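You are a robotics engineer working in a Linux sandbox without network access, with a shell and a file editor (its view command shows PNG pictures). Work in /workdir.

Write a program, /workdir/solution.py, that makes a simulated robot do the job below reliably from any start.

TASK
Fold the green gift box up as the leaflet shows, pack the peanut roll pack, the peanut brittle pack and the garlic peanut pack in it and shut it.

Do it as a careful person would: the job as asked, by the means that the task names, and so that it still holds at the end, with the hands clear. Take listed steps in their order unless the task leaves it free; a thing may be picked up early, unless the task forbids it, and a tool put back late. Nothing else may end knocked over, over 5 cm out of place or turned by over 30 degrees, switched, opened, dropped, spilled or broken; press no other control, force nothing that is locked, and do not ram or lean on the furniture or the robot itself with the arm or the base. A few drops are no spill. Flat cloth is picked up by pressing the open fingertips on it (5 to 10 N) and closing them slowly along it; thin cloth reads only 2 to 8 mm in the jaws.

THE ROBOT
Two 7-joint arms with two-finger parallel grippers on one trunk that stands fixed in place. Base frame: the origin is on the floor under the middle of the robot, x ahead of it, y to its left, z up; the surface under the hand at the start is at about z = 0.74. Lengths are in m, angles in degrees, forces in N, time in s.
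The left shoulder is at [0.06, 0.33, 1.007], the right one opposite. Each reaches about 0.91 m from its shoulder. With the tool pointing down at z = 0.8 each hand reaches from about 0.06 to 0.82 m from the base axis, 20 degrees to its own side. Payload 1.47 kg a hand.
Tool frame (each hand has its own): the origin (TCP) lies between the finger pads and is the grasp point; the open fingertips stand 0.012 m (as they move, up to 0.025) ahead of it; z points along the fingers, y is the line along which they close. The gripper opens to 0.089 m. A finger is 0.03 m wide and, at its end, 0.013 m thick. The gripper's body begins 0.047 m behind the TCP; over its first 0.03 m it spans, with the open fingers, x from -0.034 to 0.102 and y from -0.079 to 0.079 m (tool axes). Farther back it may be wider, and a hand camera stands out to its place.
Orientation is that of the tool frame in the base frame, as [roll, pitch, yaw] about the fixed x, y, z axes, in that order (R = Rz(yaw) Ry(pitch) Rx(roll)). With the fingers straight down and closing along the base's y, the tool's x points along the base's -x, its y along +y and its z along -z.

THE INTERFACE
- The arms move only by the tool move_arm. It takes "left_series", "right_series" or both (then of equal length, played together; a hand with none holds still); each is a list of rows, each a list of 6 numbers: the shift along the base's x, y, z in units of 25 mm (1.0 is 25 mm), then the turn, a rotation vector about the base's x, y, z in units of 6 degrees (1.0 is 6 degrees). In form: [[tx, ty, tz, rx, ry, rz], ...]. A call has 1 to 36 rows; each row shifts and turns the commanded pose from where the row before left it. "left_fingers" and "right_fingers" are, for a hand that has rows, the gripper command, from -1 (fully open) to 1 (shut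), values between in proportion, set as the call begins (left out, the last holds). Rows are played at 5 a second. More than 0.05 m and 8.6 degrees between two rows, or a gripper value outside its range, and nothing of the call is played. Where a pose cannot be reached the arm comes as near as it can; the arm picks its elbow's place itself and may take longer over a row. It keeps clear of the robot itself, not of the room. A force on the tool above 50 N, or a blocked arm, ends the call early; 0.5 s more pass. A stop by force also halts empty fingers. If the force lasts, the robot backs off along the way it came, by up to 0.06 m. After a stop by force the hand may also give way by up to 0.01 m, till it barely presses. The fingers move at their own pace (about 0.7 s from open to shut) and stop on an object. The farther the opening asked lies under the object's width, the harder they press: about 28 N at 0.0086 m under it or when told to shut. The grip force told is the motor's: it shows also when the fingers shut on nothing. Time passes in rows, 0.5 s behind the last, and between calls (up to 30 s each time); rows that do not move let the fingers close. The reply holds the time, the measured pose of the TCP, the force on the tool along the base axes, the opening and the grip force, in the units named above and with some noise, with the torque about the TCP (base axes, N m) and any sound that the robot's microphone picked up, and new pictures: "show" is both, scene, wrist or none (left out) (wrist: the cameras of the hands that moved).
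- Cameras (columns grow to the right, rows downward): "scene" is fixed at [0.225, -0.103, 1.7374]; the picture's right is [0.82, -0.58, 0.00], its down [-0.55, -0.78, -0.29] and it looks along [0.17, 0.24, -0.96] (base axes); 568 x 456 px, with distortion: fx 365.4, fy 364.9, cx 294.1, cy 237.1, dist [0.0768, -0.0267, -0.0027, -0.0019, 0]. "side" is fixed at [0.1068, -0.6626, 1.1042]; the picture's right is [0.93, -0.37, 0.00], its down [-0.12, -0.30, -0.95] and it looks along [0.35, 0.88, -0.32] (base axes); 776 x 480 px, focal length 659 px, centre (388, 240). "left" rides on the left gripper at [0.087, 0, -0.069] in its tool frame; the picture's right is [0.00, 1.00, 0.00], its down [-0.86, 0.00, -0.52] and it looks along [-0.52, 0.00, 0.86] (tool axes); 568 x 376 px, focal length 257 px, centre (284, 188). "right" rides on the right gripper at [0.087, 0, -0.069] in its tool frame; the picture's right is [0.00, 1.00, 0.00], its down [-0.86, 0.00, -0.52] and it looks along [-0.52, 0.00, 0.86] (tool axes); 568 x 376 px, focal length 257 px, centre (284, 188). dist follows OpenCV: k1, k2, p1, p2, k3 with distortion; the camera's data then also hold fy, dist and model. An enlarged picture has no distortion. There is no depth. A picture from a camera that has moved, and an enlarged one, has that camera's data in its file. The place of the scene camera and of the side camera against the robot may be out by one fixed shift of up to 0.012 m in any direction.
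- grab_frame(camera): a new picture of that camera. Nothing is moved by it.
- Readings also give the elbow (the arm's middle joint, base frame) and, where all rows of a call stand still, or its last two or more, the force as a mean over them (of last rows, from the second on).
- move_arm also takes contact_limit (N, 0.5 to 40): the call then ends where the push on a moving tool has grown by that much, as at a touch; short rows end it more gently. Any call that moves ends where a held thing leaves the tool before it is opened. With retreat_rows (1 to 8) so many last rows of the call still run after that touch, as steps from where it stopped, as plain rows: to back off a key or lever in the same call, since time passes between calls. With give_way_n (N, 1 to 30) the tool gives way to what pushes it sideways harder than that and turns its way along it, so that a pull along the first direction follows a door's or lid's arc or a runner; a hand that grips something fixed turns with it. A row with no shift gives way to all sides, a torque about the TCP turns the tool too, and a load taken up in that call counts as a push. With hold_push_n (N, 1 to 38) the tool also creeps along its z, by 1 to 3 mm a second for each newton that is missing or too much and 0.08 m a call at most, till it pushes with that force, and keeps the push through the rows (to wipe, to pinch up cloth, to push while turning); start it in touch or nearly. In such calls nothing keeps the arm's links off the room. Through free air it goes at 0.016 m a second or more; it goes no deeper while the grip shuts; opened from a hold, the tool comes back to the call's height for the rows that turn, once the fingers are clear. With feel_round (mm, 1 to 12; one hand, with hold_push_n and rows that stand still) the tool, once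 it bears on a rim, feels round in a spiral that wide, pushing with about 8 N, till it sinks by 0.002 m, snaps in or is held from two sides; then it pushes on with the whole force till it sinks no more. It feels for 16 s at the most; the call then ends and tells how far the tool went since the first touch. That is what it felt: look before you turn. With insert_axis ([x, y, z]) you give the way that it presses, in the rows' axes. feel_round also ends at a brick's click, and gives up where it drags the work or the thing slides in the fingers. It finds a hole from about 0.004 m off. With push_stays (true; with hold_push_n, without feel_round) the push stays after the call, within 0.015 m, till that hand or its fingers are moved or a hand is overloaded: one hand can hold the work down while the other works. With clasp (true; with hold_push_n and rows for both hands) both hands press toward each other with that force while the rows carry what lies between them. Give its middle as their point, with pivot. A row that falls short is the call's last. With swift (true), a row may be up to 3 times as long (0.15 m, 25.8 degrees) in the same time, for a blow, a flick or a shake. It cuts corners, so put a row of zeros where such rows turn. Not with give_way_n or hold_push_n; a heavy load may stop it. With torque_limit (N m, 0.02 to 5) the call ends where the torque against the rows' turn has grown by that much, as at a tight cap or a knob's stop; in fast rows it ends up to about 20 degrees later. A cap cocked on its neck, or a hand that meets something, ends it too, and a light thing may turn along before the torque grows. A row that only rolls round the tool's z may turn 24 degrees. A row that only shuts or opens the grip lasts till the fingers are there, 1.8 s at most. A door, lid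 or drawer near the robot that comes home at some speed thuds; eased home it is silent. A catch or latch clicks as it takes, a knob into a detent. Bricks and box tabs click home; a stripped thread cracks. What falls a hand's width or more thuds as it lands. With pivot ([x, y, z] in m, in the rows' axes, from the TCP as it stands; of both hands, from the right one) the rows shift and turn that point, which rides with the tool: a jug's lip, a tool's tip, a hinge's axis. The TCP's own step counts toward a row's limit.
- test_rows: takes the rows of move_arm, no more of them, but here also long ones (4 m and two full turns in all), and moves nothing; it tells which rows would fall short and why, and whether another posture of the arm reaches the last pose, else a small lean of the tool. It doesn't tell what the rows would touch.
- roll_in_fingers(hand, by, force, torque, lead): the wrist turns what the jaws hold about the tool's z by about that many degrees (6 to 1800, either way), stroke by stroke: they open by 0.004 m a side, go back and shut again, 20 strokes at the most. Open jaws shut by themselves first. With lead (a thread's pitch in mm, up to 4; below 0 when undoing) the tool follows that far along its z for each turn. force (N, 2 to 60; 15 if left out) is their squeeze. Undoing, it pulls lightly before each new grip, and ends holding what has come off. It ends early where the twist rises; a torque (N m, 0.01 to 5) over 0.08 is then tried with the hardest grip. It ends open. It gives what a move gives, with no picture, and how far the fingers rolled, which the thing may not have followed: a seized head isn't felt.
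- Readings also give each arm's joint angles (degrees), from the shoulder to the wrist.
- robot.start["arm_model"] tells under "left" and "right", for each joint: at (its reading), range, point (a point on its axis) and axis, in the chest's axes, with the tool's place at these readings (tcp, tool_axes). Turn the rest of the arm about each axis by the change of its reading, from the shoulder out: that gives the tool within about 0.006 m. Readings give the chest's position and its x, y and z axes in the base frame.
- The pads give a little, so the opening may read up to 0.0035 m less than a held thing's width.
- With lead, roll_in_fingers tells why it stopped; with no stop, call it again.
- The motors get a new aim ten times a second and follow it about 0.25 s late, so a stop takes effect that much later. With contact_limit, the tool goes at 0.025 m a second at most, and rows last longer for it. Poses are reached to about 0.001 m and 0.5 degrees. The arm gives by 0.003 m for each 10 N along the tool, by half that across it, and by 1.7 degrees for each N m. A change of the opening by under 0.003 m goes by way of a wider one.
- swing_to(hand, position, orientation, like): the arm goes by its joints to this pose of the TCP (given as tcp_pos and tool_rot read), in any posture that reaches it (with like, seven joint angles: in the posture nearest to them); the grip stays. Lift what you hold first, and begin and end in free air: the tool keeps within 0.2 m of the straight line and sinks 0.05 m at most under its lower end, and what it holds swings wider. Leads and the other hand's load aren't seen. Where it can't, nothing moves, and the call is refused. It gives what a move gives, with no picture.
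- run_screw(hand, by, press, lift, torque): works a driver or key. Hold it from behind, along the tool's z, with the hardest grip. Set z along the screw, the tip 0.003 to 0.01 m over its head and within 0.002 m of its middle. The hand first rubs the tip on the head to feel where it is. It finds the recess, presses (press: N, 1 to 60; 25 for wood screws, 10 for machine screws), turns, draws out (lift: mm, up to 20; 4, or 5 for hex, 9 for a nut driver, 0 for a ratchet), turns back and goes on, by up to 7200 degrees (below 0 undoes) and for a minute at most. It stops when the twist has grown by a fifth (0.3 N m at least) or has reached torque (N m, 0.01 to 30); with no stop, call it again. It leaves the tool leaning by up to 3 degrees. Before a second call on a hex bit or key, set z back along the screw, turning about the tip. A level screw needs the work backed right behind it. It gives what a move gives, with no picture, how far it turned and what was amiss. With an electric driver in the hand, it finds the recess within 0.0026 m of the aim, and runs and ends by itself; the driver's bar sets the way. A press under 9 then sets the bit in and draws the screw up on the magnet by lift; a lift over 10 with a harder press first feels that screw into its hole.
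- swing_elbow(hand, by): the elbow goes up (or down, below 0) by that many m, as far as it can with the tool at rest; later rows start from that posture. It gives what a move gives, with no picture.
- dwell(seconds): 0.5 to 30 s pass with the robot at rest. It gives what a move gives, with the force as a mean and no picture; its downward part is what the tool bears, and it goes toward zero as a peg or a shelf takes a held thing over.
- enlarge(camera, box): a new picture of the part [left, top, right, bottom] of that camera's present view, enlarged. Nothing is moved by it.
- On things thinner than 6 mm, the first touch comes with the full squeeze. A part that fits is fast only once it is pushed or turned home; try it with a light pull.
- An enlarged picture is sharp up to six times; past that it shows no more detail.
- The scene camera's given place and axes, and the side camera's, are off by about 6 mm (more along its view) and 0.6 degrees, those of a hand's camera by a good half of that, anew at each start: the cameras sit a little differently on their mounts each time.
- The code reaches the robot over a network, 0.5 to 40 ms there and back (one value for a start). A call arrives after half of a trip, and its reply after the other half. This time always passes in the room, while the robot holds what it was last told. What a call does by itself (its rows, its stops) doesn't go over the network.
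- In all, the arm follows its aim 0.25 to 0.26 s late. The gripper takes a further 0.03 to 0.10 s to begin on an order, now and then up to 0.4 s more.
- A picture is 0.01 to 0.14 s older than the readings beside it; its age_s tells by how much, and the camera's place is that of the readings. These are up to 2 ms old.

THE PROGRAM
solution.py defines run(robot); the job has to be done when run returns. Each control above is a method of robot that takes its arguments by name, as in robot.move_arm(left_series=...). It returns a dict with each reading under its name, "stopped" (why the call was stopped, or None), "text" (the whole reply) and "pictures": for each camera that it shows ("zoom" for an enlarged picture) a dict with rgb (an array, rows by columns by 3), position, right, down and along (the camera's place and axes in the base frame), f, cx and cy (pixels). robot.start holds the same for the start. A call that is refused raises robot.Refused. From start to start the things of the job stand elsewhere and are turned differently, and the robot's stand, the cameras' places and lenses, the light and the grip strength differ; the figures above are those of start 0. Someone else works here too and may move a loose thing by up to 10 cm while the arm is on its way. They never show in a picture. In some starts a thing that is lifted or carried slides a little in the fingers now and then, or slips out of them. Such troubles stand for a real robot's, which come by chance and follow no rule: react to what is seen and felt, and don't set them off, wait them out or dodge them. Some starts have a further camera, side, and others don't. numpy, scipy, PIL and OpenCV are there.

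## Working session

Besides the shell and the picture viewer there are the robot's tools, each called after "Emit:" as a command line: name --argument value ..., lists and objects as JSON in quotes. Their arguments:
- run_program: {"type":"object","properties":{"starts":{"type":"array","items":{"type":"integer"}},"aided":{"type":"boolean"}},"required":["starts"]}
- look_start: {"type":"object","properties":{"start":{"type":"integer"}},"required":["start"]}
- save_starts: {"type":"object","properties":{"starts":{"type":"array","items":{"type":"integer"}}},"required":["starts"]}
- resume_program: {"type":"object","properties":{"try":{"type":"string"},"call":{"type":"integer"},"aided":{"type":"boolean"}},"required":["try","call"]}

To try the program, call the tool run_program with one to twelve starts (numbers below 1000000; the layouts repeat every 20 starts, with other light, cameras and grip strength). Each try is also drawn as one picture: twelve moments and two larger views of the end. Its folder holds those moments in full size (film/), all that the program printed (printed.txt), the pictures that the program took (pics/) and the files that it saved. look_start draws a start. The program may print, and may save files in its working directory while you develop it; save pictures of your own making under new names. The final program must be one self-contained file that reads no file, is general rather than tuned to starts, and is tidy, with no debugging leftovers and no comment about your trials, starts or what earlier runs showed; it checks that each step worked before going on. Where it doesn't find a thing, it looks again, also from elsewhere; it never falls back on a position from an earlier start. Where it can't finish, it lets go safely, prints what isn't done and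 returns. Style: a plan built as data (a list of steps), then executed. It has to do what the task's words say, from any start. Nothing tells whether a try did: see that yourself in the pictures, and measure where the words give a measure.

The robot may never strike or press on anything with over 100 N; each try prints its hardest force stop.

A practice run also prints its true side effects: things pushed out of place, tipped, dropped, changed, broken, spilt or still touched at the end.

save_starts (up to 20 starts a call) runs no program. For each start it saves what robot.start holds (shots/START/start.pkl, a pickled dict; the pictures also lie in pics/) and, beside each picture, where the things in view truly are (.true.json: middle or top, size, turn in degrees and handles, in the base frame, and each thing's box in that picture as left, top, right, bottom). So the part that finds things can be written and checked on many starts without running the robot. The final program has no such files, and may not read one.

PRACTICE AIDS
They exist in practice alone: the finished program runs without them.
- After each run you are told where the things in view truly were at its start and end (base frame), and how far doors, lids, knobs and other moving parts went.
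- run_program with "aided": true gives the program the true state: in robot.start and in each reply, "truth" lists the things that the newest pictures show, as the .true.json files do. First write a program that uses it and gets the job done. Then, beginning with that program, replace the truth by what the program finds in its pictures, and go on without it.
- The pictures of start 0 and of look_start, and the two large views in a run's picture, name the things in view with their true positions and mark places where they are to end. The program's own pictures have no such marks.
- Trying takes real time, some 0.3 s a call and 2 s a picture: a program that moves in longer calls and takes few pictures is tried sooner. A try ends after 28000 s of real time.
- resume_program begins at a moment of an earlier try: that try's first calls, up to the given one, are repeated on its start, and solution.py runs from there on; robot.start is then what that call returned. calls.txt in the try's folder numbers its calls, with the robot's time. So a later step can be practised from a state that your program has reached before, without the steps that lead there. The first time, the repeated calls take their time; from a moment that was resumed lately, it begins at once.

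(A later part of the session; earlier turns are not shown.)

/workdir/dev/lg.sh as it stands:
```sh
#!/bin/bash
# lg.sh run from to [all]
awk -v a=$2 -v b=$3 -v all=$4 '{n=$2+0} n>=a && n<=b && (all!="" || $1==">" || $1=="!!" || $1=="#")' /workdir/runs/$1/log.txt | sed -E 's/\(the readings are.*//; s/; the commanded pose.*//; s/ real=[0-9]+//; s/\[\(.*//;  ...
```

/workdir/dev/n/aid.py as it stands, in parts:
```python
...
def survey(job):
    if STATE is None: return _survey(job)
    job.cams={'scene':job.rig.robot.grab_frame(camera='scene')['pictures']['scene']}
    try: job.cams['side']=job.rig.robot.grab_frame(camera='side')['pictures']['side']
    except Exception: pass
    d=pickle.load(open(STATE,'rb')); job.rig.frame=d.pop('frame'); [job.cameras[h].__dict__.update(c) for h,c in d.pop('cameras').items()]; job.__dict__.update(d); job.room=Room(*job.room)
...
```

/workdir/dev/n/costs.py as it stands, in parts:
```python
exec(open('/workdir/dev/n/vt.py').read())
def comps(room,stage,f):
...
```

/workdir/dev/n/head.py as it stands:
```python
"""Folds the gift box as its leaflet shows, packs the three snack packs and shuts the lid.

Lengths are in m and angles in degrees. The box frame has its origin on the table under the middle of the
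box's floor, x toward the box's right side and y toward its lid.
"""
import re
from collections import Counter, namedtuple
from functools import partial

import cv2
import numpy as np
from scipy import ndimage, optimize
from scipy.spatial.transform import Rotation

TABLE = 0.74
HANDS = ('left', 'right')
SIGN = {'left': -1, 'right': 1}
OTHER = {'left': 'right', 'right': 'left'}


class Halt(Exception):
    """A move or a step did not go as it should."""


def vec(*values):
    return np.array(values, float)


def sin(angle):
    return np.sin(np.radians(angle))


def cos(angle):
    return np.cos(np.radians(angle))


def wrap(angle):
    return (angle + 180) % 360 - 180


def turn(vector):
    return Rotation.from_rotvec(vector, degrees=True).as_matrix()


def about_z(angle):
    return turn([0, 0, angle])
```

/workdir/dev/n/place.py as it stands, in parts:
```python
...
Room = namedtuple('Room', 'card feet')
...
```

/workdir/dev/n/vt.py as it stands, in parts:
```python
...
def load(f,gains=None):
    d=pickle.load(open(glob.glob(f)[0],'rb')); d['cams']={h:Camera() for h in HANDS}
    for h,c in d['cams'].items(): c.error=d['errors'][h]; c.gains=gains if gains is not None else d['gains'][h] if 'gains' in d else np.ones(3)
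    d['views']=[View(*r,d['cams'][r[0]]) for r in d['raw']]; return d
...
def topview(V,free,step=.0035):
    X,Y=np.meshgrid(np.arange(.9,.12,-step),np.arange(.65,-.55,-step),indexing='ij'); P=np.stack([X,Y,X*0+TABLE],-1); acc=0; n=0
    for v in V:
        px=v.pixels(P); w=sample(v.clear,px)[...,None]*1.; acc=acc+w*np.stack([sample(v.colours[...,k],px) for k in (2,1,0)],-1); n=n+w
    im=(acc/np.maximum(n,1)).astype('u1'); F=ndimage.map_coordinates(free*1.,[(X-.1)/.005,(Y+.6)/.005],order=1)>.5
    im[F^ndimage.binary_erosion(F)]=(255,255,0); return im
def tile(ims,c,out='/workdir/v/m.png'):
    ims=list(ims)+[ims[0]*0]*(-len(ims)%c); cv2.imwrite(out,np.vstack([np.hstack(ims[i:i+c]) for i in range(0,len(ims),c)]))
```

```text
truly, at the start (base frame, m): green gift box middle [0.563, 0.14, 0.741], turned -26.0 degrees; peanut roll pack middle [0.61, -0.249, 0.754], turned 152.0 degrees; green gift box inside top [0.564, 0.144, 0.742], turned -26.0 degrees; peanut brittle pack middle [0.569, -0.32, 0.754], turned 149.0 degrees; garlic peanut pack middle [0.527, -0.391, 0.754], turned 146.0 degrees; green gift box front wall middle [0.527, 0.067, 0.741], turned to 0.0 degrees (shut 90.0, open 0.0); green gift box left front ear middle [0.425, 0.118, 0.741], turned to -0.0 degrees (shut 90.0, open 0.0); green gift box left outer wall middle [0.453, 0.194, 0.741], turned to -0.0 degrees (shut 90.0, open 0.0); green gift box right front ear middle [0.63, 0.017, 0.741], turned to -0.0 degrees (shut 90.0, open 0.0); green gift box left wall top middle [0.426, 0.207, 0.741], turned to 0.0 degrees (shut 90.0, open 0.0); green gift box back wall middle [0.599, 0.214, 0.741], turned to -0.0 degrees (shut 90.0, open 0.0); green gift box right outer wall middle [0.672, 0.086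, 0.741], turned to -0.0 degrees (shut 90.0, open 0.0); green gift box left back ear middle [0.496, 0.263, 0.741], turned to 0.0 degrees (shut 90.0, open 0.0); green gift box left inner wall middle [0.398, 0.221, 0.741], turned to 0.0 degrees (shut 90.0, open 0.0); green gift box right wall top middle [0.7, 0.072, 0.741], turned to 0.0 degrees (shut 90.0, open 0.0); green gift box right back ear middle [0.701, 0.162, 0.741], turned to 0.0 degrees (shut 90.0, open 0.0)
truly, at the end (base frame, m): green gift box middle [0.476, 0.048, 0.741], turned -83.0 degrees; peanut roll pack middle [0.473, 0.109, 0.752], turned -172.0 degrees; green gift box inside top [0.48, 0.049, 0.742], turned -83.0 degrees; peanut brittle pack middle [0.484, -0.012, 0.752], turned -172.0 degrees; garlic peanut pack middle [0.476, 0.05, 0.752], turned -173.0 degrees; green gift box left wall top middle [0.464, 0.139, 0.798], turned to 87.3 degrees (shut 90.0, open 0.0); green gift box right wall top middle [0.488, -0.042, 0.798], turned to 84.9 degrees (shut 90.0, open 0.0); green gift box left back ear middle [0.495, 0.143, 0.769], turned to 89.4 degrees (shut 90.0, open 0.0); green gift box lid middle [0.48, 0.049, 0.796], turned to 94.9 degrees (shut 90.0, open 0.0); green gift box left lid wing middle [0.468, 0.134, 0.775], turned to 89.1 degrees (shut 90.0, open 0.0); green gift box front wall middle [0.423, 0.042, 0.769], turned to 90.4 degrees (shut 90.0, open 0.0); green gift box left inner wall middle [0.464, 0.136, 0.77], turned to 92.0 degrees (shut 90.0, open 0.0); green gift box left outer wall middle [0.464, 0.141, 0.77], turned to 89.5 degrees (shut 90.0, open 0.0); green gift box tuck flap middle [0.426, 0.042, 0.768], turned to 84.3 degrees (shut 90.0, open 0.0); green gift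 box right front ear middle [0.458, -0.046, 0.768], turned to 89.5 degrees (shut 90.0, open 0.0); green gift box back wall middle [0.53, 0.056, 0.77], turned to 87.3 degrees (shut 90.0, open 0.0)
truly, parts that move: green gift box front wall turns from 90 (shut) to 0 (open) degrees: 0 at the start, 0 to 150.2 on the way, 90.4 at the end; green gift box left front ear turns from 90 (shut) to 0 (open) degrees: -0 at the start, -11 to 148.2 on the way, 89.5 at the end; green gift box left outer wall turns from 90 (shut) to 0 (open) degrees: -0 at the start, -0.1 to 93 on the way, 89.5 at the end; green gift box right front ear turns from 90 (shut) to 0 (open) degrees: -0 at the start, -11 to 155.2 on the way, 89.5 at the end; green gift box left wall top turns from 90 (shut) to 0 (open) degrees: 0 at the start, -2.9 to 88.9 on the way, 87.3 at the end; green gift box back wall turns from 90 (shut) to 0 (open) degrees: -0 at the start, -0 to 148.8 on the way, 87.3 at the end; green gift box right outer wall turns from 90 (shut) to 0 (open) degrees: -0 at the start, -0.2 to 90.5 on the way, 89.6 at the end; green gift box left back ear turns from 90 (shut) to 0 (open) degrees: 0 at the start, -10.8 to 145.3 on the way, 89.4 at the end
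The box is folded, packed and shut.
END 563 t=1054 real=1957

start 32: the program ran to its end; ended at 1215 s after 667 calls; force stops 2, the hardest at 50 N; side effects: none; picture: runs/060_start32/film.png
truly, at the start (base frame, m): green gift box middle [0.438, 0.211, 0.741], turned 27.0 degrees; peanut roll pack middle [0.51, -0.123, 0.754], turned 129.0 degrees; green gift box inside top [0.436, 0.215, 0.742], turned 27.0 degrees; peanut brittle pack middle [0.445, -0.172, 0.754], turned 126.0 degrees; garlic peanut pack middle [0.38, -0.222, 0.754], turned 123.0 degrees; green gift box front wall middle [0.476, 0.139, 0.741], turned to 0.0 degrees (shut 90.0, open 0.0); snack tray middle [0.445, -0.172, 0.746], turned 127.0 degrees; green gift box back wall middle [0.4, 0.284, 0.741], turned to -0.0 degrees (shut 90.0, open 0.0); green gift box left outer wall middle [0.33, 0.155, 0.741], turned to -0.0 degrees (shut 90.0, open 0.0); green gift box left front ear middle [0.374, 0.087, 0.741], turned to -0.0 degrees (shut 90.0, open 0.0); green gift box left back ear middle [0.3, 0.23, 0.741], turned to -0.0 degrees (shut 90.0, open 0.0); green gift box left wall top middle [0.303, 0.14, 0.741], turned to 0.0 degrees (shut 90.0, open 0.0); green gift box right outer wall middle [0.547, 0.267, 0.741], turned to -0.0 degrees (shut 90.0, open 0.0); green gift box right front ear middle [0.577, 0.192, 0.741], turned to -0.0 degrees (shut 90.0, open 0.0); green gift box left inner wall middle [0.276, 0.126, 0.741], turned to 0.0 degrees (shut 90.0, open 0.0); green gift box right back ear middle [0.503, 0.335, 0.741], turned to -0.0 degrees (shut 90.0, open 0.0)
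truly, at the end (base frame, m): green gift box middle [0.454, 0.07, 0.741], turned -83.0 degrees; peanut roll pack middle [0.447, 0.129, 0.752], turned -173.0 degrees; green gift box inside top [0.458, 0.071, 0.742], turned -83.0 degrees; peanut brittle pack middle [0.46, 0.012, 0.752], turned -175.0 degrees; garlic peanut pack middle [0.447, 0.073, 0.752], turned 6.0 degrees; green gift box tuck flap middle [0.531, 0.079, 0.919], turned to 49.7 degrees (shut 90.0, open 0.0); green gift box left lid wing middle [0.498, 0.161, 0.856], turned to 89.9 degrees (shut 90.0, open 0.0); green gift box lid middle [0.527, 0.079, 0.847], turned to -16.8 degrees (shut 90.0, open 0.0); green gift box left wall top middle [0.444, 0.161, 0.798], turned to 86.7 degrees (shut 90.0, open 0.0); green gift box right lid wing middle [0.518, -0.007, 0.856], turned to 91.8 degrees (shut 90.0, open 0.0); green gift box right wall top middle [0.465, -0.02, 0.798], turned to 85.7 degrees (shut 90.0, open 0.0); green gift box left back ear middle [0.475, 0.164, 0.769], turned to 89.4 degrees (shut 90.0, open 0.0); green gift box left inner wall middle [0.444, 0.158, 0.77], turned to 92.6 degrees (shut 90.0, open 0.0); green gift box left outer wall middle [0.443, 0.163, 0.77], turned to 89.5 degrees (shut 90.0, open 0.0); green gift box front wall middle [0.4, 0.064, 0.769], turned to 88.5 degrees (shut 90.0, open 0.0); green gift box right front ear middle [0.434, -0.024, 0.768], turned to 89.5 degrees (shut 90.0, open 0.0)
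truly, parts that move: green gift box front wall turns from 90 (shut) to 0 (open) degrees: 0 at the start, 0 to 148.8 on the way, 88.5 at the end; green gift box back wall turns from 90 (shut) to 0 (open) degrees: -0 at the start, -0 to 150.3 on the way, 87.5 at the end; green gift box left outer wall turns from 90 (shut) to 0 (open) degrees: -0 at the start, -0.1 to 92.7 on the way, 89.5 at the end; green gift box left front ear turns from 90 (shut) to 0 (open) degrees: -0 at the start, -9.2 to 148.6 on the way, 89.5 at the end; green gift box left back ear turns from 90 (shut) to 0 (open) degrees: -0 at the start, -12.4 to 149.7 on the way, 89.4 at the end; green gift box left wall top turns from 90 (shut) to 0 (open) degrees: 0 at the start, -3 to 88.2 on the way, 86.7 at the end; green gift box right outer wall turns from 90 (shut) to 0 (open) degrees: -0 at the start, -3 to 90.5 on the way, 89.6 at the end; green gift box right front ear turns from 90 (shut) to 0 (open) degrees: -0 at the start, -9.2 to 151.5 on the way, 89.5 at the end
Trying to move the box to a handy place for the long walls: stopped in row 3 (left hand): the force on the tool passed its limit at 50 N (the readings are from after the stop); the commanded pose is now the measured one.
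Trying to move the box to a handy place for the long walls: stopped in row 5 (left hand): the force on the tool passed its limit at 50 N (the readings are from after the stop); the commanded pose is now the measured one.
Trying to move the box to a handy place for the long walls: stopped in row 4 (left hand): the arm was blocked (arm near the other arm); the commanded pose is now the measured one.
Stopped: I could not fold the tuck flap. Not done: fold the tuck flap; shut the lid.
END 667 t=1215 real=2189

start 33: the program ran to its end; ended at 1362 s after 759 calls; force stops 0; side effects: none; picture: runs/060_start33/film.png
truly, at the start (base frame, m): green gift box middle [0.382, -0.005, 0.741], turned -121.0 degrees; peanut roll pack middle [0.512, -0.275, 0.755], turned 113.0 degrees; green gift box inside top [0.385, -0.007, 0.742], turned -121.0 degrees; peanut brittle pack middle [0.435, -0.304, 0.755], turned 110.0 degrees; garlic peanut pack middle [0.358, -0.333, 0.755], turned 107.0 degrees; green gift box left back ear middle [0.51, 0.051, 0.741], turned to -0.0 degrees (shut 90.0, open 0.0); green gift box back wall middle [0.452, -0.048, 0.741], turned to 0.0 degrees (shut 90.0, open 0.0); green gift box left outer wall middle [0.445, 0.099, 0.741], turned to 0.0 degrees (shut 90.0, open 0.0); green gift box left wall top middle [0.461, 0.126, 0.741], turned to 0.0 degrees (shut 90.0, open 0.0); green gift box left lid wing middle [0.577, 0.0, 0.741], turned to -0.0 degrees (shut 90.0, open 0.0); green gift box lid middle [0.521, -0.09, 0.741], turned to -0.1 degrees (shut 90.0, open 0.0); snack tray middle [0.435, -0.304, 0.747], turned 111.0 degrees; green gift box left inner wall middle [0.477, 0.151, 0.741], turned to 0.0 degrees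 (shut 90.0, open 0.0); green gift box left front ear middle [0.373, 0.135, 0.741], turned to 0.0 degrees (shut 90.0, open 0.0); green gift box front wall middle [0.312, 0.038, 0.741], turned to 0.0 degrees (shut 90.0, open 0.0); green gift box right back ear middle [0.391, -0.144, 0.741], turned to -0.0 degrees (shut 90.0, open 0.0)
truly, at the end (base frame, m): green gift box middle [0.564, 0.094, 0.741], turned -72.0 degrees; peanut roll pack middle [0.544, 0.148, 0.752], turned -160.0 degrees; green gift box inside top [0.568, 0.095, 0.742], turned -72.0 degrees; peanut brittle pack middle [0.578, 0.029, 0.752], turned 20.0 degrees; garlic peanut pack middle [0.555, 0.09, 0.752], turned 16.0 degrees; green gift box tuck flap middle [0.563, 0.093, 0.899], turned to 62.2 degrees (shut 90.0, open 0.0); green gift box left lid wing middle [0.558, 0.181, 0.841], turned to 89.4 degrees (shut 90.0, open 0.0); green gift box lid middle [0.604, 0.107, 0.847], turned to 26.9 degrees (shut 90.0, open 0.0); green gift box left wall top middle [0.535, 0.18, 0.798], turned to 84.2 degrees (shut 90.0, open 0.0); green gift box right lid wing middle [0.61, 0.024, 0.841], turned to 103.0 degrees (shut 90.0, open 0.0); green gift box left back ear middle [0.567, 0.191, 0.77], turned to 89.4 degrees (shut 90.0, open 0.0); green gift box left inner wall middle [0.536, 0.178, 0.771], turned to 95.0 degrees (shut 90.0, open 0.0); green gift box left outer wall middle [0.535, 0.182, 0.77], turned to 89.5 degrees (shut 90.0, open 0.0); green gift box left front ear middle [0.504, 0.17, 0.77], turned to 89.4 degrees (shut 90.0, open 0.0); green gift box back wall middle [0.618, 0.111, 0.769], turned to 83.3 degrees (shut 90.0, open 0.0); green gift box right wall top middle [0.593, 0.007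, 0.798], turned to 84.3 degrees (shut 90.0, open 0.0)
truly, parts that move: green gift box left back ear turns from 90 (shut) to 0 (open) degrees: -0 at the start, -12.8 to 151.8 on the way, 89.4 at the end; green gift box back wall turns from 90 (shut) to 0 (open) degrees: 0 at the start, -0.1 to 150.7 on the way, 83.3 at the end; green gift box left outer wall turns from 90 (shut) to 0 (open) degrees: 0 at the start, -0.2 to 93 on the way, 89.5 at the end; green gift box left wall top turns from 90 (shut) to 0 (open) degrees: 0 at the start, -3 to 88.6 on the way, 84.2 at the end; green gift box left lid wing turns from 90 (shut) to 0 (open) degrees: -0 at the start, -3 to 150.8 on the way, 89.4 at the end; green gift box lid turns from 90 (shut) to 0 (open) degrees: -0.1 at the start, -55.1 to 83.7 on the way, 26.9 at the end; green gift box left inner wall turns from 90 (shut) to 0 (open) degrees: 0 at the start, 0 to 139.9 on the way, 95 at the end; green gift box left front ear turns from 90 (shut) to 0 (open) degrees: 0 at the start, -11 to 149.4 on the way, 89.4 at the end
Trying to stand the right inner wall up: the card is not between the fingers.
Trying to shut the lid: the lid stops too high.
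Trying to shut the lid: the lid meets no stop.
Trying to shut the lid: the lid meets no stop.
Stopped: I could not shut the lid. Not done: shut the lid.
END 759 t=1362 real=2469

start 34: the program ran to its end; ended at 1170 s after 593 calls; force stops 0; side effects: none; picture: runs/060_start34/film.png
truly, at the start (base frame, m): green gift box middle [0.393, 0.303, 0.741], turned -46.0 degrees; peanut roll pack middle [0.389, -0.213, 0.754], turned -26.0 degrees; green gift box inside top [0.396, 0.306, 0.742], turned -46.0 degrees; peanut brittle pack middle [0.427, -0.14, 0.754], turned -29.0 degrees; garlic peanut pack middle [0.466, -0.068, 0.754], turned -32.0 degrees; green gift box lid middle [0.51, 0.416, 0.741], turned to -0.0 degrees (shut 90.0, open 0.0); green gift box back wall middle [0.452, 0.36, 0.741], turned to -0.0 degrees (shut 90.0, open 0.0); green gift box tuck flap middle [0.566, 0.47, 0.741], turned to -0.0 degrees (shut 90.0, open 0.0); green gift box right lid wing middle [0.585, 0.34, 0.741], turned to 0.0 degrees (shut 90.0, open 0.0); green gift box left lid wing middle [0.437, 0.493, 0.741], turned to 0.0 degrees (shut 90.0, open 0.0); green gift box right back ear middle [0.53, 0.276, 0.741], turned to 0.0 degrees (shut 90.0, open 0.0); green gift box left back ear middle [0.371, 0.441, 0.741], turned to 0.0 degrees (shut 90.0, open 0.0); snack tray middle [0.427, -0.14, 0.746], turned -28.0 degrees; green gift box right outer wall middle [0.478, 0.215, 0.741], turned to -0.0 degrees (shut 90.0, open 0.0); green gift box left outer wall middle [0.308, 0.391, 0.741], turned to -0.0 degrees (shut 90.0, open 0.0); green gift box right wall top middle [0.499, 0.193, 0.741], turned to 0.0 degrees (shut 90.0, open 0.0)
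truly, at the end (base frame, m): green gift box middle [0.506, 0.12, 0.741], turned -84.0 degrees; peanut roll pack middle [0.503, 0.179, 0.752], turned -175.0 degrees; green gift box inside top [0.51, 0.12, 0.742], turned -84.0 degrees; peanut brittle pack middle [0.513, 0.062, 0.752], turned -172.0 degrees; garlic peanut pack middle [0.508, 0.122, 0.752], turned 5.0 degrees; green gift box left wall top middle [0.496, 0.211, 0.798], turned to 86.4 degrees (shut 90.0, open 0.0); green gift box right wall top middle [0.516, 0.029, 0.798], turned to 84.7 degrees (shut 90.0, open 0.0); green gift box left back ear middle [0.527, 0.214, 0.769], turned to 89.4 degrees (shut 90.0, open 0.0); green gift box left lid wing middle [0.501, 0.204, 0.775], turned to 92.4 degrees (shut 90.0, open 0.0); green gift box lid middle [0.511, 0.121, 0.796], turned to 96.0 degrees (shut 90.0, open 0.0); green gift box left inner wall middle [0.496, 0.208, 0.77], turned to 92.8 degrees (shut 90.0, open 0.0); green gift box left outer wall middle [0.495, 0.213, 0.77], turned to 89.5 degrees (shut 90.0, open 0.0); green gift box front wall middle [0.45, 0.114, 0.769], turned to 85.1 degrees (shut 90.0, open 0.0); green gift box right front ear middle [0.484, 0.026, 0.77], turned to 89.4 degrees (shut 90.0, open 0.0); green gift box tuck flap middle [0.457, 0.114, 0.768], turned to 82.9 degrees (shut 90.0, open 0.0); green gift box left front ear middle [0.463, 0.207, 0.77], turned to 89.4 degrees (shut 90.0, open 0.0)
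truly, parts that move: green gift box lid turns from 90 (shut) to 0 (open) degrees: -0 at the start, -54.6 to 96.1 on the way, 96 at the end; green gift box back wall turns from 90 (shut) to 0 (open) degrees: -0 at the start, -0.2 to 150.8 on the way, 86.2 at the end; green gift box tuck flap turns from 90 (shut) to 0 (open) degrees: -0 at the start, -30 to 133 on the way, 82.9 at the end; green gift box right lid wing turns from 90 (shut) to 0 (open) degrees: 0 at the start, 0 to 152.3 on the way, 89 at the end; green gift box left lid wing turns from 90 (shut) to 0 (open) degrees: 0 at the start, -2.1 to 155.8 on the way, 92.4 at the end; green gift box right back ear turns from 90 (shut) to 0 (open) degrees: 0 at the start, -13.1 to 151.7 on the way, 89.4 at the end; green gift box left back ear turns from 90 (shut) to 0 (open) degrees: 0 at the start, -13.1 to 151.3 on the way, 89.4 at the end; green gift box right outer wall turns from 90 (shut) to 0 (open) degrees: -0 at the start, -0.4 to 90.4 on the way, 89.5 at the end
The box is folded, packed and shut.
END 593 t=1170 real=2137

start 37: the program ran to its end; ended at 1192 s after 646 calls; force stops 0; side effects: none; picture: runs/060_start37/film.png
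truly, at the start (base frame, m): green gift box middle [0.363, 0.29, 0.741], turned -78.0 degrees; peanut roll pack middle [0.455, -0.16, 0.754], turned -3.0 degrees; green gift box inside top [0.367, 0.291, 0.742], turned -78.0 degrees; peanut brittle pack middle [0.463, -0.079, 0.754], turned -6.0 degrees; garlic peanut pack middle [0.471, 0.003, 0.754], turned -9.0 degrees; snack tray middle [0.463, -0.079, 0.746], turned -5.0 degrees; green gift box right inner wall middle [0.4, 0.111, 0.741], turned to 0.0 degrees (shut 90.0, open 0.0); green gift box back wall middle [0.443, 0.307, 0.741], turned to -0.0 degrees (shut 90.0, open 0.0); green gift box right outer wall middle [0.388, 0.171, 0.741], turned to -0.0 degrees (shut 90.0, open 0.0); green gift box right wall top middle [0.394, 0.141, 0.741], turned to 0.0 degrees (shut 90.0, open 0.0); green gift box right back ear middle [0.465, 0.195, 0.741], turned to 0.0 degrees (shut 90.0, open 0.0); green gift box front wall middle [0.283, 0.274, 0.741], turned to 0.0 degrees (shut 90.0, open 0.0); green gift box right front ear middle [0.307, 0.162, 0.741], turned to -0.0 degrees (shut 90.0, open 0.0); green gift box lid middle [0.522, 0.323, 0.741], turned to -0.0 degrees (shut 90.0, open 0.0); green gift box right lid wing middle [0.545, 0.219, 0.741], turned to 0.0 degrees (shut 90.0, open 0.0); green gift box left outer wall middle [0.338, 0.41, 0.741], turned to -0.0 degrees (shut 90.0, open 0.0)
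truly, at the end (base frame, m): green gift box middle [0.493, 0.18, 0.741], turned -83.0 degrees; peanut roll pack middle [0.489, 0.24, 0.752], turned 7.0 degrees; green gift box inside top [0.497, 0.181, 0.742], turned -83.0 degrees; peanut brittle pack middle [0.506, 0.121, 0.752], turned 7.0 degrees; garlic peanut pack middle [0.496, 0.181, 0.752], turned 7.0 degrees; green gift box left wall top middle [0.482, 0.271, 0.798], turned to 86.9 degrees (shut 90.0, open 0.0); green gift box right wall top middle [0.504, 0.09, 0.798], turned to 85.1 degrees (shut 90.0, open 0.0); green gift box left back ear middle [0.513, 0.274, 0.769], turned to 89.4 degrees (shut 90.0, open 0.0); green gift box left lid wing middle [0.486, 0.265, 0.775], turned to 89.3 degrees (shut 90.0, open 0.0); green gift box lid middle [0.497, 0.181, 0.796], turned to 95.1 degrees (shut 90.0, open 0.0); green gift box left inner wall middle [0.483, 0.268, 0.77], turned to 92.4 degrees (shut 90.0, open 0.0); green gift box left outer wall middle [0.482, 0.273, 0.77], turned to 89.5 degrees (shut 90.0, open 0.0); green gift box front wall middle [0.44, 0.174, 0.769], turned to 89.7 degrees (shut 90.0, open 0.0); green gift box tuck flap middle [0.444, 0.174, 0.768], turned to 84.1 degrees (shut 90.0, open 0.0); green gift box right front ear middle [0.474, 0.086, 0.768], turned to 89.5 degrees (shut 90.0, open 0.0); green gift box back wall middle [0.548, 0.187, 0.77], turned to 87.1 degrees (shut 90.0, open 0.0)
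truly, parts that move: green gift box right inner wall turns from 90 (shut) to 0 (open) degrees: 0 at the start, 0 to 130.5 on the way, 94.9 at the end; green gift box back wall turns from 90 (shut) to 0 (open) degrees: -0 at the start, -0.1 to 149.1 on the way, 87.1 at the end; green gift box right outer wall turns from 90 (shut) to 0 (open) degrees: -0 at the start, -1.4 to 90.5 on the way, 89.6 at the end; green gift box right wall top turns from 90 (shut) to 0 (open) degrees: 0 at the start, -2.7 to 87.8 on the way, 85.1 at the end; green gift box right back ear turns from 90 (shut) to 0 (open) degrees: 0 at the start, -10.7 to 154.8 on the way, 89.5 at the end; green gift box front wall turns from 90 (shut) to 0 (open) degrees: 0 at the start, 0 to 147.8 on the way, 89.7 at the end; green gift box right front ear turns from 90 (shut) to 0 (open) degrees: -0 at the start, -8.6 to 150.9 on the way, 89.5 at the end; green gift box lid turns from 90 (shut) to 0 (open) degrees: -0 at the start, -55.7 to 95.1 on the way, 95.1 at the end
Trying to move the box to a handy place for the long walls: the card is not between the fingers.
Trying to move the box to a handy place for the long walls: a finger does not stand on the bare table.
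The box is folded, packed and shut.
END 646 t=1192 real=2151

start 38: the program ran to its end; ended at 74 s after 35 calls; force stops 1, the hardest at 50 N; side effects: none; picture: runs/060_start38/film.png
truly, at the start (base frame, m): green gift box middle [0.442, 0.178, 0.741], turned -114.0 degrees; peanut roll pack middle [0.439, -0.123, 0.754], turned -101.0 degrees; green gift box inside top [0.446, 0.177, 0.742], turned -114.0 degrees; peanut brittle pack middle [0.519, -0.142, 0.754], turned -104.0 degrees; garlic peanut pack middle [0.599, -0.161, 0.754], turned -107.0 degrees; green gift box left outer wall middle [0.491, 0.29, 0.741], turned to -0.0 degrees (shut 90.0, open 0.0); green gift box left wall top middle [0.503, 0.318, 0.741], turned to 0.0 degrees (shut 90.0, open 0.0); green gift box left front ear middle [0.414, 0.315, 0.741], turned to -0.0 degrees (shut 90.0, open 0.0); green gift box left inner wall middle [0.515, 0.346, 0.741], turned to 0.0 degrees (shut 90.0, open 0.0); green gift box left back ear middle [0.562, 0.251, 0.741], turned to 0.0 degrees (shut 90.0, open 0.0); green gift box front wall middle [0.367, 0.211, 0.741], turned to 0.0 degrees (shut 90.0, open 0.0); green gift box back wall middle [0.518, 0.145, 0.741], turned to -0.0 degrees (shut 90.0, open 0.0); green gift box left lid wing middle [0.635, 0.21, 0.741], turned to 0.0 degrees (shut 90.0, open 0.0); green gift box lid middle [0.592, 0.113, 0.741], turned to -0.0 degrees (shut 90.0, open 0.0); green gift box right inner wall middle [0.369, 0.01, 0.741], turned to 0.0 degrees (shut 90.0, open 0.0); green gift box right outer wall middle [0.394, 0.066, 0.741], turned to -0.0 degrees (shut 90.0, open 0.0)
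truly, at the end (base frame, m): green gift box middle [0.467, 0.118, 0.741], turned -51.0 degrees; peanut roll pack middle [0.439, -0.123, 0.754], turned -101.0 degrees; green gift box inside top [0.47, 0.12, 0.742], turned -51.0 degrees; peanut brittle pack middle [0.519, -0.142, 0.754], turned -104.0 degrees; garlic peanut pack middle [0.599, -0.161, 0.754], turned -107.0 degrees; green gift box right back ear middle [0.602, 0.08, 0.741], turned to 0.0 degrees (shut 90.0, open 0.0); green gift box right wall top middle [0.564, 0.0, 0.741], turned to 0.5 degrees (shut 90.0, open 0.0); green gift box right inner wall middle [0.583, -0.024, 0.741], turned to 0.0 degrees (shut 90.0, open 0.0); green gift box left back ear middle [0.457, 0.257, 0.741], turned to 0.0 degrees (shut 90.0, open 0.0); green gift box right outer wall middle [0.544, 0.023, 0.741], turned to -0.0 degrees (shut 90.0, open 0.0); green gift box right lid wing middle [0.662, 0.14, 0.741], turned to 0.0 degrees (shut 90.0, open 0.0); green gift box left wall top middle [0.37, 0.236, 0.741], turned to 0.1 degrees (shut 90.0, open 0.0); green gift box left inner wall middle [0.351, 0.26, 0.741], turned to 0.0 degrees (shut 90.0, open 0.0); green gift box left outer wall middle [0.39, 0.212, 0.741], turned to 0.0 degrees (shut 90.0, open 0.0); green gift box left lid wing middle [0.527, 0.304, 0.741], turned to 0.0 degrees (shut 90.0, open 0.0); gift box leaflet middle [0.863, 0.119, 0.873], turned -92.0 degrees
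truly, parts that move: green gift box left outer wall turns from 90 (shut) to 0 (open) degrees: -0 at the start, -0 to -0 on the way, 0 at the end; green gift box left wall top turns from 90 (shut) to 0 (open) degrees: 0 at the start, 0 to 0.1 on the way, 0.1 at the end; green gift box left front ear turns from 90 (shut) to 0 (open) degrees: -0 at the start, -0 to -0 on the way, 0 at the end; green gift box left inner wall turns from 90 (shut) to 0 (open) degrees: 0 at the start, 0 to 0 on the way, 0 at the end; green gift box left back ear turns from 90 (shut) to 0 (open) degrees: 0 at the start, 0 to 0 on the way, 0 at the end; green gift box front wall turns from 90 (shut) to 0 (open) degrees: 0 at the start, 0 to 0 on the way, 0 at the end; green gift box back wall turns from 90 (shut) to 0 (open) degrees: -0 at the start, -0 to -0 on the way, 0 at the end; green gift box left lid wing turns from 90 (shut) to 0 (open) degrees: 0 at the start, 0 to 0 on the way, 0 at the end
Stopped: stopped in row 1 (right hand): the force on the tool passed its limit at 50 N (the readings are from after the stop); the commanded pose is now the measured one. Not done: raise the front wall; raise the back wall; crease the back wall; fold the left ears in; fold the right ears in; raise the left outer wall; raise the right outer wall; roll the right inner wall over till its tabs click; roll the left inner wall over till its tabs click; put the roll pack in the box; put the brittle pack in the box; put the garlic pack in the box; fold the right lid wing; fold the left lid wing; fold the tuck flap; shut the lid.
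END 35 t=74 real=131

start 39: the program ran to its end; ended at 1122 s after 583 calls; force stops 0; side effects: none; picture: runs/060_start39/film.png
truly, at the start (base frame, m): green gift box middle [0.452, 0.217, 0.741], turned -35.0 degrees; peanut roll pack middle [0.449, -0.182, 0.754], turned -17.0 degrees; green gift box inside top [0.454, 0.22, 0.742], turned -35.0 degrees; peanut brittle pack middle [0.476, -0.105, 0.754], turned -20.0 degrees; garlic peanut pack middle [0.502, -0.027, 0.754], turned -23.0 degrees; green gift box back wall middle [0.499, 0.284, 0.741], turned to -0.0 degrees (shut 90.0, open 0.0); green gift box front wall middle [0.406, 0.149, 0.741], turned to 0.0 degrees (shut 90.0, open 0.0); green gift box right outer wall middle [0.553, 0.147, 0.741], turned to -0.0 degrees (shut 90.0, open 0.0); green gift box left outer wall middle [0.352, 0.286, 0.741], turned to -0.0 degrees (shut 90.0, open 0.0); green gift box right back ear middle [0.592, 0.218, 0.741], turned to 0.0 degrees (shut 90.0, open 0.0); green gift box left back ear middle [0.404, 0.348, 0.741], turned to 0.0 degrees (shut 90.0, open 0.0); green gift box right front ear middle [0.501, 0.086, 0.741], turned to -0.0 degrees (shut 90.0, open 0.0); green gift box lid middle [0.545, 0.351, 0.741], turned to -0.0 degrees (shut 90.0, open 0.0); green gift box right wall top middle [0.578, 0.13, 0.741], turned to 0.0 degrees (shut 90.0, open 0.0); green gift box left front ear middle [0.312, 0.215, 0.741], turned to -0.0 degrees (shut 90.0, open 0.0); green gift box left wall top middle [0.326, 0.303, 0.741], turned to 0.0 degrees (shut 90.0, open 0.0)
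truly, at the end (base frame, m): green gift box middle [0.445, 0.139, 0.741], turned -80.0 degrees; peanut roll pack middle [0.432, 0.2, 0.752], turned -170.0 degrees; green gift box inside top [0.448, 0.14, 0.742], turned -80.0 degrees; peanut brittle pack middle [0.453, 0.081, 0.752], turned 10.0 degrees; garlic peanut pack middle [0.447, 0.141, 0.752], turned 10.0 degrees; green gift box left wall top middle [0.428, 0.229, 0.798], turned to 86.2 degrees (shut 90.0, open 0.0); green gift box right wall top middle [0.461, 0.049, 0.798], turned to 84.8 degrees (shut 90.0, open 0.0); green gift box left back ear middle [0.46, 0.234, 0.769], turned to 89.4 degrees (shut 90.0, open 0.0); green gift box lid middle [0.449, 0.14, 0.796], turned to 95.7 degrees (shut 90.0, open 0.0); green gift box left lid wing middle [0.433, 0.223, 0.775], turned to 91.1 degrees (shut 90.0, open 0.0); green gift box front wall middle [0.391, 0.129, 0.769], turned to 88.2 degrees (shut 90.0, open 0.0); green gift box tuck flap middle [0.396, 0.13, 0.768], turned to 83.4 degrees (shut 90.0, open 0.0); green gift box left inner wall middle [0.429, 0.226, 0.77], turned to 93.0 degrees (shut 90.0, open 0.0); green gift box left outer wall middle [0.428, 0.231, 0.77], turned to 89.5 degrees (shut 90.0, open 0.0); green gift box right front ear middle [0.43, 0.044, 0.769], turned to 89.5 degrees (shut 90.0, open 0.0); green gift box back wall middle [0.499, 0.149, 0.77], turned to 86.6 degrees (shut 90.0, open 0.0)
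truly, parts that move: green gift box back wall turns from 90 (shut) to 0 (open) degrees: -0 at the start, -0.1 to 150.5 on the way, 86.6 at the end; green gift box front wall turns from 90 (shut) to 0 (open) degrees: 0 at the start, -0.1 to 148.2 on the way, 88.2 at the end; green gift box right outer wall turns from 90 (shut) to 0 (open) degrees: -0 at the start, -2.3 to 90.4 on the way, 89.6 at the end; green gift box left outer wall turns from 90 (shut) to 0 (open) degrees: -0 at the start, -0.1 to 93 on the way, 89.5 at the end; green gift box right back ear turns from 90 (shut) to 0 (open) degrees: 0 at the start, -12.6 to 150.5 on the way, 89.4 at the end; green gift box left back ear turns from 90 (shut) to 0 (open) degrees: 0 at the start, -12.6 to 153.3 on the way, 89.4 at the end; green gift box right front ear turns from 90 (shut) to 0 (open) degrees: -0 at the start, -8.9 to 148.5 on the way, 89.5 at the end; green gift box lid turns from 90 (shut) to 0 (open) degrees: -0 at the start, -55.2 to 95.7 on the way, 95.7 at the end
The box is folded, packed and shut.
END 583 t=1122 real=2023
```

```bash
cd /workdir; cp -r dev/n dev/n060; echo == 38; dev/lg.sh 060_start38 0 40 all; echo == 20; dev/lg.sh 060_start20 0 60 all; dev/lg.sh 060_start20 330 450; echo == 22;  dev/lg.sh 060_start22 150 250 all
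```

```text
== 38
survey q1.00 [442 178 -114] (array([0.5, -0 ]), np.float64(0.5))
# 21 move box for long walls t=35
 !! 33 row 1 (right hand): force on tool passed its limit at 50 N 
 !! 35 right hand out of reach, approached as far as arm can: row 13 (row 13: arm is stretched; short by 0.008 m and 0.0 degrees)
== 20
survey q0.99 [472 223 19] (array([-0.6, -0.6]), np.float64(0.4))
# 21 move box for long walls t=35
 !! 30 row 5 (left hand): force on tool passed its limit at 50 N 
  30 halt [0 2 1] [-1 -1 1] [46 274 1] [13 -132 1] 0.0 0.1 [-77 17 50 142 -33 31 -74] [10 62 53 78 -53 67 -34]
 = 32 (array([-4.4, -5.3]), -4)
 > 46 look q1.00 [473 223 20] moved [0.7 -0.2] 0 | E[-1 -0.2] 1 
# 46 move box for long walls t=79
 held 
 held 
 held 
 held 
 !! 341 row 3 (right hand): held thing left tool
 !! 343 row 4 (right hand): held thing left tool
 !! 345 row 5 (right hand): held thing left tool
 !! 351 heard: click, click | row 4 (right hand): held thing left tool
 > 364 look q0.87 [497 249 -91] moved [-0.7 4.4] -2 F87 B84 T15 LFE78 LBE80 LO37 LI33 RW8 | E[-0.1 0.2] -0 T=6 LW=-1 RW=0 
# 364 move box for left tabs t=725
 > 379 look q0.93 [559 140 -75] moved [0.1 -0.8] 0 F88 B84 T18 LFE78 LBE79 LO36 LI34 LW4 | E[0.1 -0.8] 0 L=4 T=6 LW=-1 
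# 379 roll left inner wall over till its tabs click t=751
 !! 389 row 3 (left hand): held thing left tool
 !! 392 row 5 (left hand): held thing left tool
 !! 395 heard: click, click
 > 407 look q0.94 [558 140 -74] moved [-0.8 -0.6] 0 F88 B84 T18 | E[-0.4 -0.5] 1 L=4 T=6 
# 407 move box for packing t=808
 > 422 look q0.90 [510 119 -85] moved [1.1 -0.4] 0 F89 B84 T17 RW5 | E[0.1 -0.4] 0 L=5 T=6 LW=-1 RW=0 
# 422 put brittle pack in box t=832
 > 450 look q0.94 [510 119 -85] moved [0.1 0 ] -0 F88 B85 T8 | E[0.2 -0.3] 0 
# 450 make room between packs t=878
== 22
 > 161 look q0.81 [493 268 -89] moved [1.7 3 ] 1 F68 B75 L10 LI-6 RO-6 RI14 | E[0.7 3 ] 1 B=72 T=6 LO=0 LW=0 
# 161 fold left ears in t=338
  169 ear [0 0 0] [1 -1 8] [-185 41 76] [27 3 5] 0.0 50.1
 = 171 B=65 F=71 LBE=75 RBE=-4 L=11 (array([-0.7, -4 ]), 0)
  174 ear [-1 0 0] [1 1 6] [-170 -50 83] [28 4 5] 0.0 50.1
 = 176 B=65 F=71 RBE=-4 LFE=77 L=11 (array([1.3, -0 ]), -2)
 > 186 look q0.72 [494 266 -91] moved [2.2 0.7] -2 F70 B67 L9 T7 LFE75 LBE76 RO-6 RI14 | E[0.8 0.8] 0 
# 186 fold right ears in t=395
  193 ear [1 -5 18] [-1 0 1] [-28 3 5] [186 46 74] 51.5 0.3
 = 195 B=60 F=71 LBE=75 RBE=77 LFE=77 L=10 (array([-0.8, -0.8]), -1)
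  198 ear [0 -4 18] [0 0 1] [-28 4 5] [168 -40 83] 50.8 0.3
 = 200 B=60 F=71 LBE=75 LFE=77 L=10 RFE=78 (array([-0.8, 0.2]), 0)
 !! 201 row 5 (left hand): held thing left tool
 > 211 look q0.78 [494 267 -91] moved [-0.9 -0.2] -0 F72 B60 L11 T6 LFE75 LBE76 RFE78 RBE79 | E[0.9 -0.4] -0 
# 211 stand left inner wall up t=443
  217 halt [0 -2 3] [3 -10 28] [-238 0 0] [236 2 12] 0.1 0.0 [-61 27 40 127 -33 36 -88] [-95 -48 127 102 46 55 -76]
 = 219 LBE=75 RBE=77 LFE=77 RFE=78 (array([-0.9, 0.4]), 0)
 > 230 look q0.78 [493 267 -91] moved [-0 -0.1] -0 F73 B60 L11 T6 LFE76 LBE77 RFE78 RBE78 | E[0.9 -0.5] -0 
# 230 stand left inner wall up t=475
  235 halt [-1 1 2] [7 -12 30] [-238 1 1] [238 1 12] 0.2 0.2 [-62 27 41 127 -34 36 -88] [-96 -48 127 102 45 55 -77]
 = 237 LBE=75 RBE=77 LFE=77 RFE=78 (array([-0.9, 0.5]), 0)
 > 247 look q0.78 [493 267 -91] moved [-0.2 0 ] 0 F72 B60 L11 T6 LFE76 LBE77 RFE79 RBE79 | E[0.7 -0.5] -0 
# 247 stand left inner wall up t=505
```

```bash
cd /workdir; cat > /tmp/t.py <<'E'
exec(open('/workdir/dev/n/vt.py').read())
ims=[]
for s in (22,38,20,32,23,37):
    d=load(f'/workdir/runs/060_start{s}/k*survey.pk2'); room=Room(*d['room']); im=topview(d['views'],room.feet>0,.0025); cv2.putText(im,str(s),(5,20),0,.7,(255,255,255),2); ims.append(im)
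tile(ims,3)
E
python3 /tmp/t.py; sed -n 28,36p runs/060_start38/calls.txt | cut -c1-300; ls runs/060_start38 runs/060_start22 | head -60; for s in 32 23 37; do echo == $s; dev/lg.sh 060_start$s 0 125 all; done
```

```text
28 59.3 s move_arm
29 60.6 s move_arm
30 61.9 s move_arm
31 66.7 s move_arm
32 68.1 s move_arm
33 69.3 s move_arm
34 70.5 s move_arm
35 73.6 s move_arm
runs/060_start22:
calls.txt
film
film.png
j021.pk
j039.pk
j055.pk
j078.pk
j101.pk
j129.pk
j147.pk
j161.pk
j186.pk
j211.pk
j230.pk
j247.pk
j264.pk
k021_survey.pk2
k039_moveboxto.pk2
k055_moveboxto.pk2
k078_raisefrontwall.pk2
k101_standtuckflap.pk2
k129_raisebackwall.pk2
k147_creasbackwall.pk2
k161_moveboxto.pk2
k186_foldleftears.pk2
k211_foldrightears.pk2
k230_standleftinner.pk2
k247_standleftinner.pk2
k264_standleftinner.pk2
k281_standleftinner.pk2
log.txt
p110_swing.jpg
p113_swing.jpg
p169_ear.jpg
p174_ear.jpg
p193_ear.jpg
p198_ear.jpg
p217_halt.jpg
p235_halt.jpg
p252_halt.jpg
p269_halt.jpg
pics
printed.txt
s111_swing.jpg
s114_swing.jpg
s170_ear.jpg
s175_ear.jpg
s194_ear.jpg
s199_ear.jpg
s218_halt.jpg
s236_halt.jpg
s253_halt.jpg
s270_halt.jpg
solution.py

runs/060_start38:
calls.txt
film
film.png
== 32
survey q1.00 [437 211 28] (array([-0.7, 0 ]), np.float64(0.6))
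# 21 move box for long walls t=33
 !! 29 row 3 (left hand): force on tool passed its limit at 50 N 
  29 halt [-2 2 1] [-1 -2 2] [39 281 1] [22 -126 1] 0.0 0.0 [-50 -2 23 160 -4 22 -88] [-104 -58 134 81 41 60 -91]
 = 31 (array([-0.3, 0.1]), -3)
 > 44 look q1.00 [437 210 28] moved [-0.5 -0.3] 0 | E[-0.6 0.9] -0 
# 44 move box for long walls t=73
 !! 53 row 5 (left hand): force on tool passed its limit at 50 N 
  53 halt [0 2 2] [-1 -1 2] [62 283 1] [14 -121 1] 0.3 0.0 [-40 2 13 156 -6 22 -92] [11 59 51 82 -50 64 -38]
 = 55 (array([1.2, 6.7]), -7)
 > 69 look q1.00 [438 210 28] moved [1 -0.6] -0 | E[-0.5 0.7] -0 
# 69 move box for long walls t=117
 !! 70 left hand out of reach, approached as far as arm can: row 4 (row 4: arm would meet other arm; short by 0.014 m and 1.0 degrees) | right hand out of reach, approached as far as arm can
  70 halt [-1 -1 0] [0 -3 -1] [50 39 273] [-67 -28 272] 0.0 0.0 [52 -16 -40 118 -7 76 66] [8 38 72 79 -38 86 -131]
 = 72 (array([0.5, -0.7]), 0)
 > 79 look q1.00 [438 211 28] moved [0 0.1] -0 | E[-0.5 0.8] -0 
# 79 move box for long walls t=129
 > 98 look q0.99 [409 102 -35] moved [-1.7 1.2] -0 | E[-0.5 -0.5] -0 
# 98 raise front wall t=173
 > 121 look q0.98 [408 101 -35] moved [-0.5 -0.9] -0 F77 | E[-0.2 -0.8] -0 
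# 121 stand tuck flap up t=224
 held 
 held 
 held 
 held 
 held 
 held 
== 23
survey q0.99 [398 195 -76] (array([1.1, -1 ]), np.float64(0.3))
# 21 move box for long walls t=35
  26 halt [-8 -16 27] [0 1 1] [30 292 10] [28 -137 1] 0.0 0.1 [-33 65 62 84 -62 67 -126] [-70 -38 132 115 42 47 22]
 = 28 (array([-1.3, -0.8]), 0)
 > 38 look q0.99 [398 195 -76] moved [-0.1 0.1] 0 | E[1.2 0.8] 0 
# 38 move box for long walls t=71
 > 55 look q0.99 [401 38 -50] moved [2 -0.1] -0 | E[1.2 0.5] -0 
# 55 raise front wall t=107
 > 78 look q0.96 [401 39 -50] moved [-0.2 0.5] -0 F76 | E[1.2 -0.4] -0 
# 78 stand tuck flap up t=156
 > 104 look q0.98 [407 45 -49] moved [-1 8.6] 1 F77 T62 | E[1 -0.2] -0 
# 104 raise back wall t=208
  113 swing [0 0 2] [-2 -4 11] [-47 215 16] [187 1 -1] 2.0 71.5
 = 115 T=90 (array([-2.4, 0.1]), 0)
  116 swing [0 -1 2] [0 -2 12] [-47 -55 137] [188 2 0] 2.0 71.5
 = 118 L=16 F=75 T=-34 (array([-1.7, 0.9]), 0)
 !! 122 row 4 (right hand): held thing left tool
 held 
 held 
 held 
 held 
 held 
 held 
== 37
survey q0.99 [362 289 -78] (array([-0.9, -0.7]), np.float64(-0.3))
# 21 move box for long walls t=34
  31 halt [-8 -1 2] [7 -2 6] [-154 74 1] [157 77 1] 0.0 0.0 [-43 6 23 151 -12 24 -87] [-100 -56 138 81 38 60 -72]
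 = 33 (array([1.4, 0.7]), 0)
 > 48 look q0.99 [363 287 -78] moved [2 0.3] 0 | E[0.3 -1.4] -0 
# 48 move box for long walls t=79
  53 halt [-1 -2 4] [5 -6 29] [-238 -2 1] [237 2 11] 0.0 0.0 [-52 -2 15 161 -3 20 -111] [-90 -37 134 114 35 45 -77]
 = 55 (array([-0.3, 1.4]), 0)
 > 65 look q0.99 [363 288 -78] moved [-0.1 0.1] 0 | E[0.2 -1.2] -0 
# 65 move box for long walls t=109
 !! 78 right hand out of reach, approached as far as arm can: row 12 (row 12: arm is stretched; short by 0.02 m and 0.0 degrees)
 > 85 look q0.99 [400 278 -65] moved [2.2 -0.8] -0 | E[0 -0.9] -0 
# 85 move box for long walls t=146
 > 102 look q0.98 [438 222 -40] moved [-2.6 0.2] -0 | E[0.1 -1.5] -0 
# 102 raise front wall t=184
 held 
 held 
 held 
 held 
 held 
 held 
```

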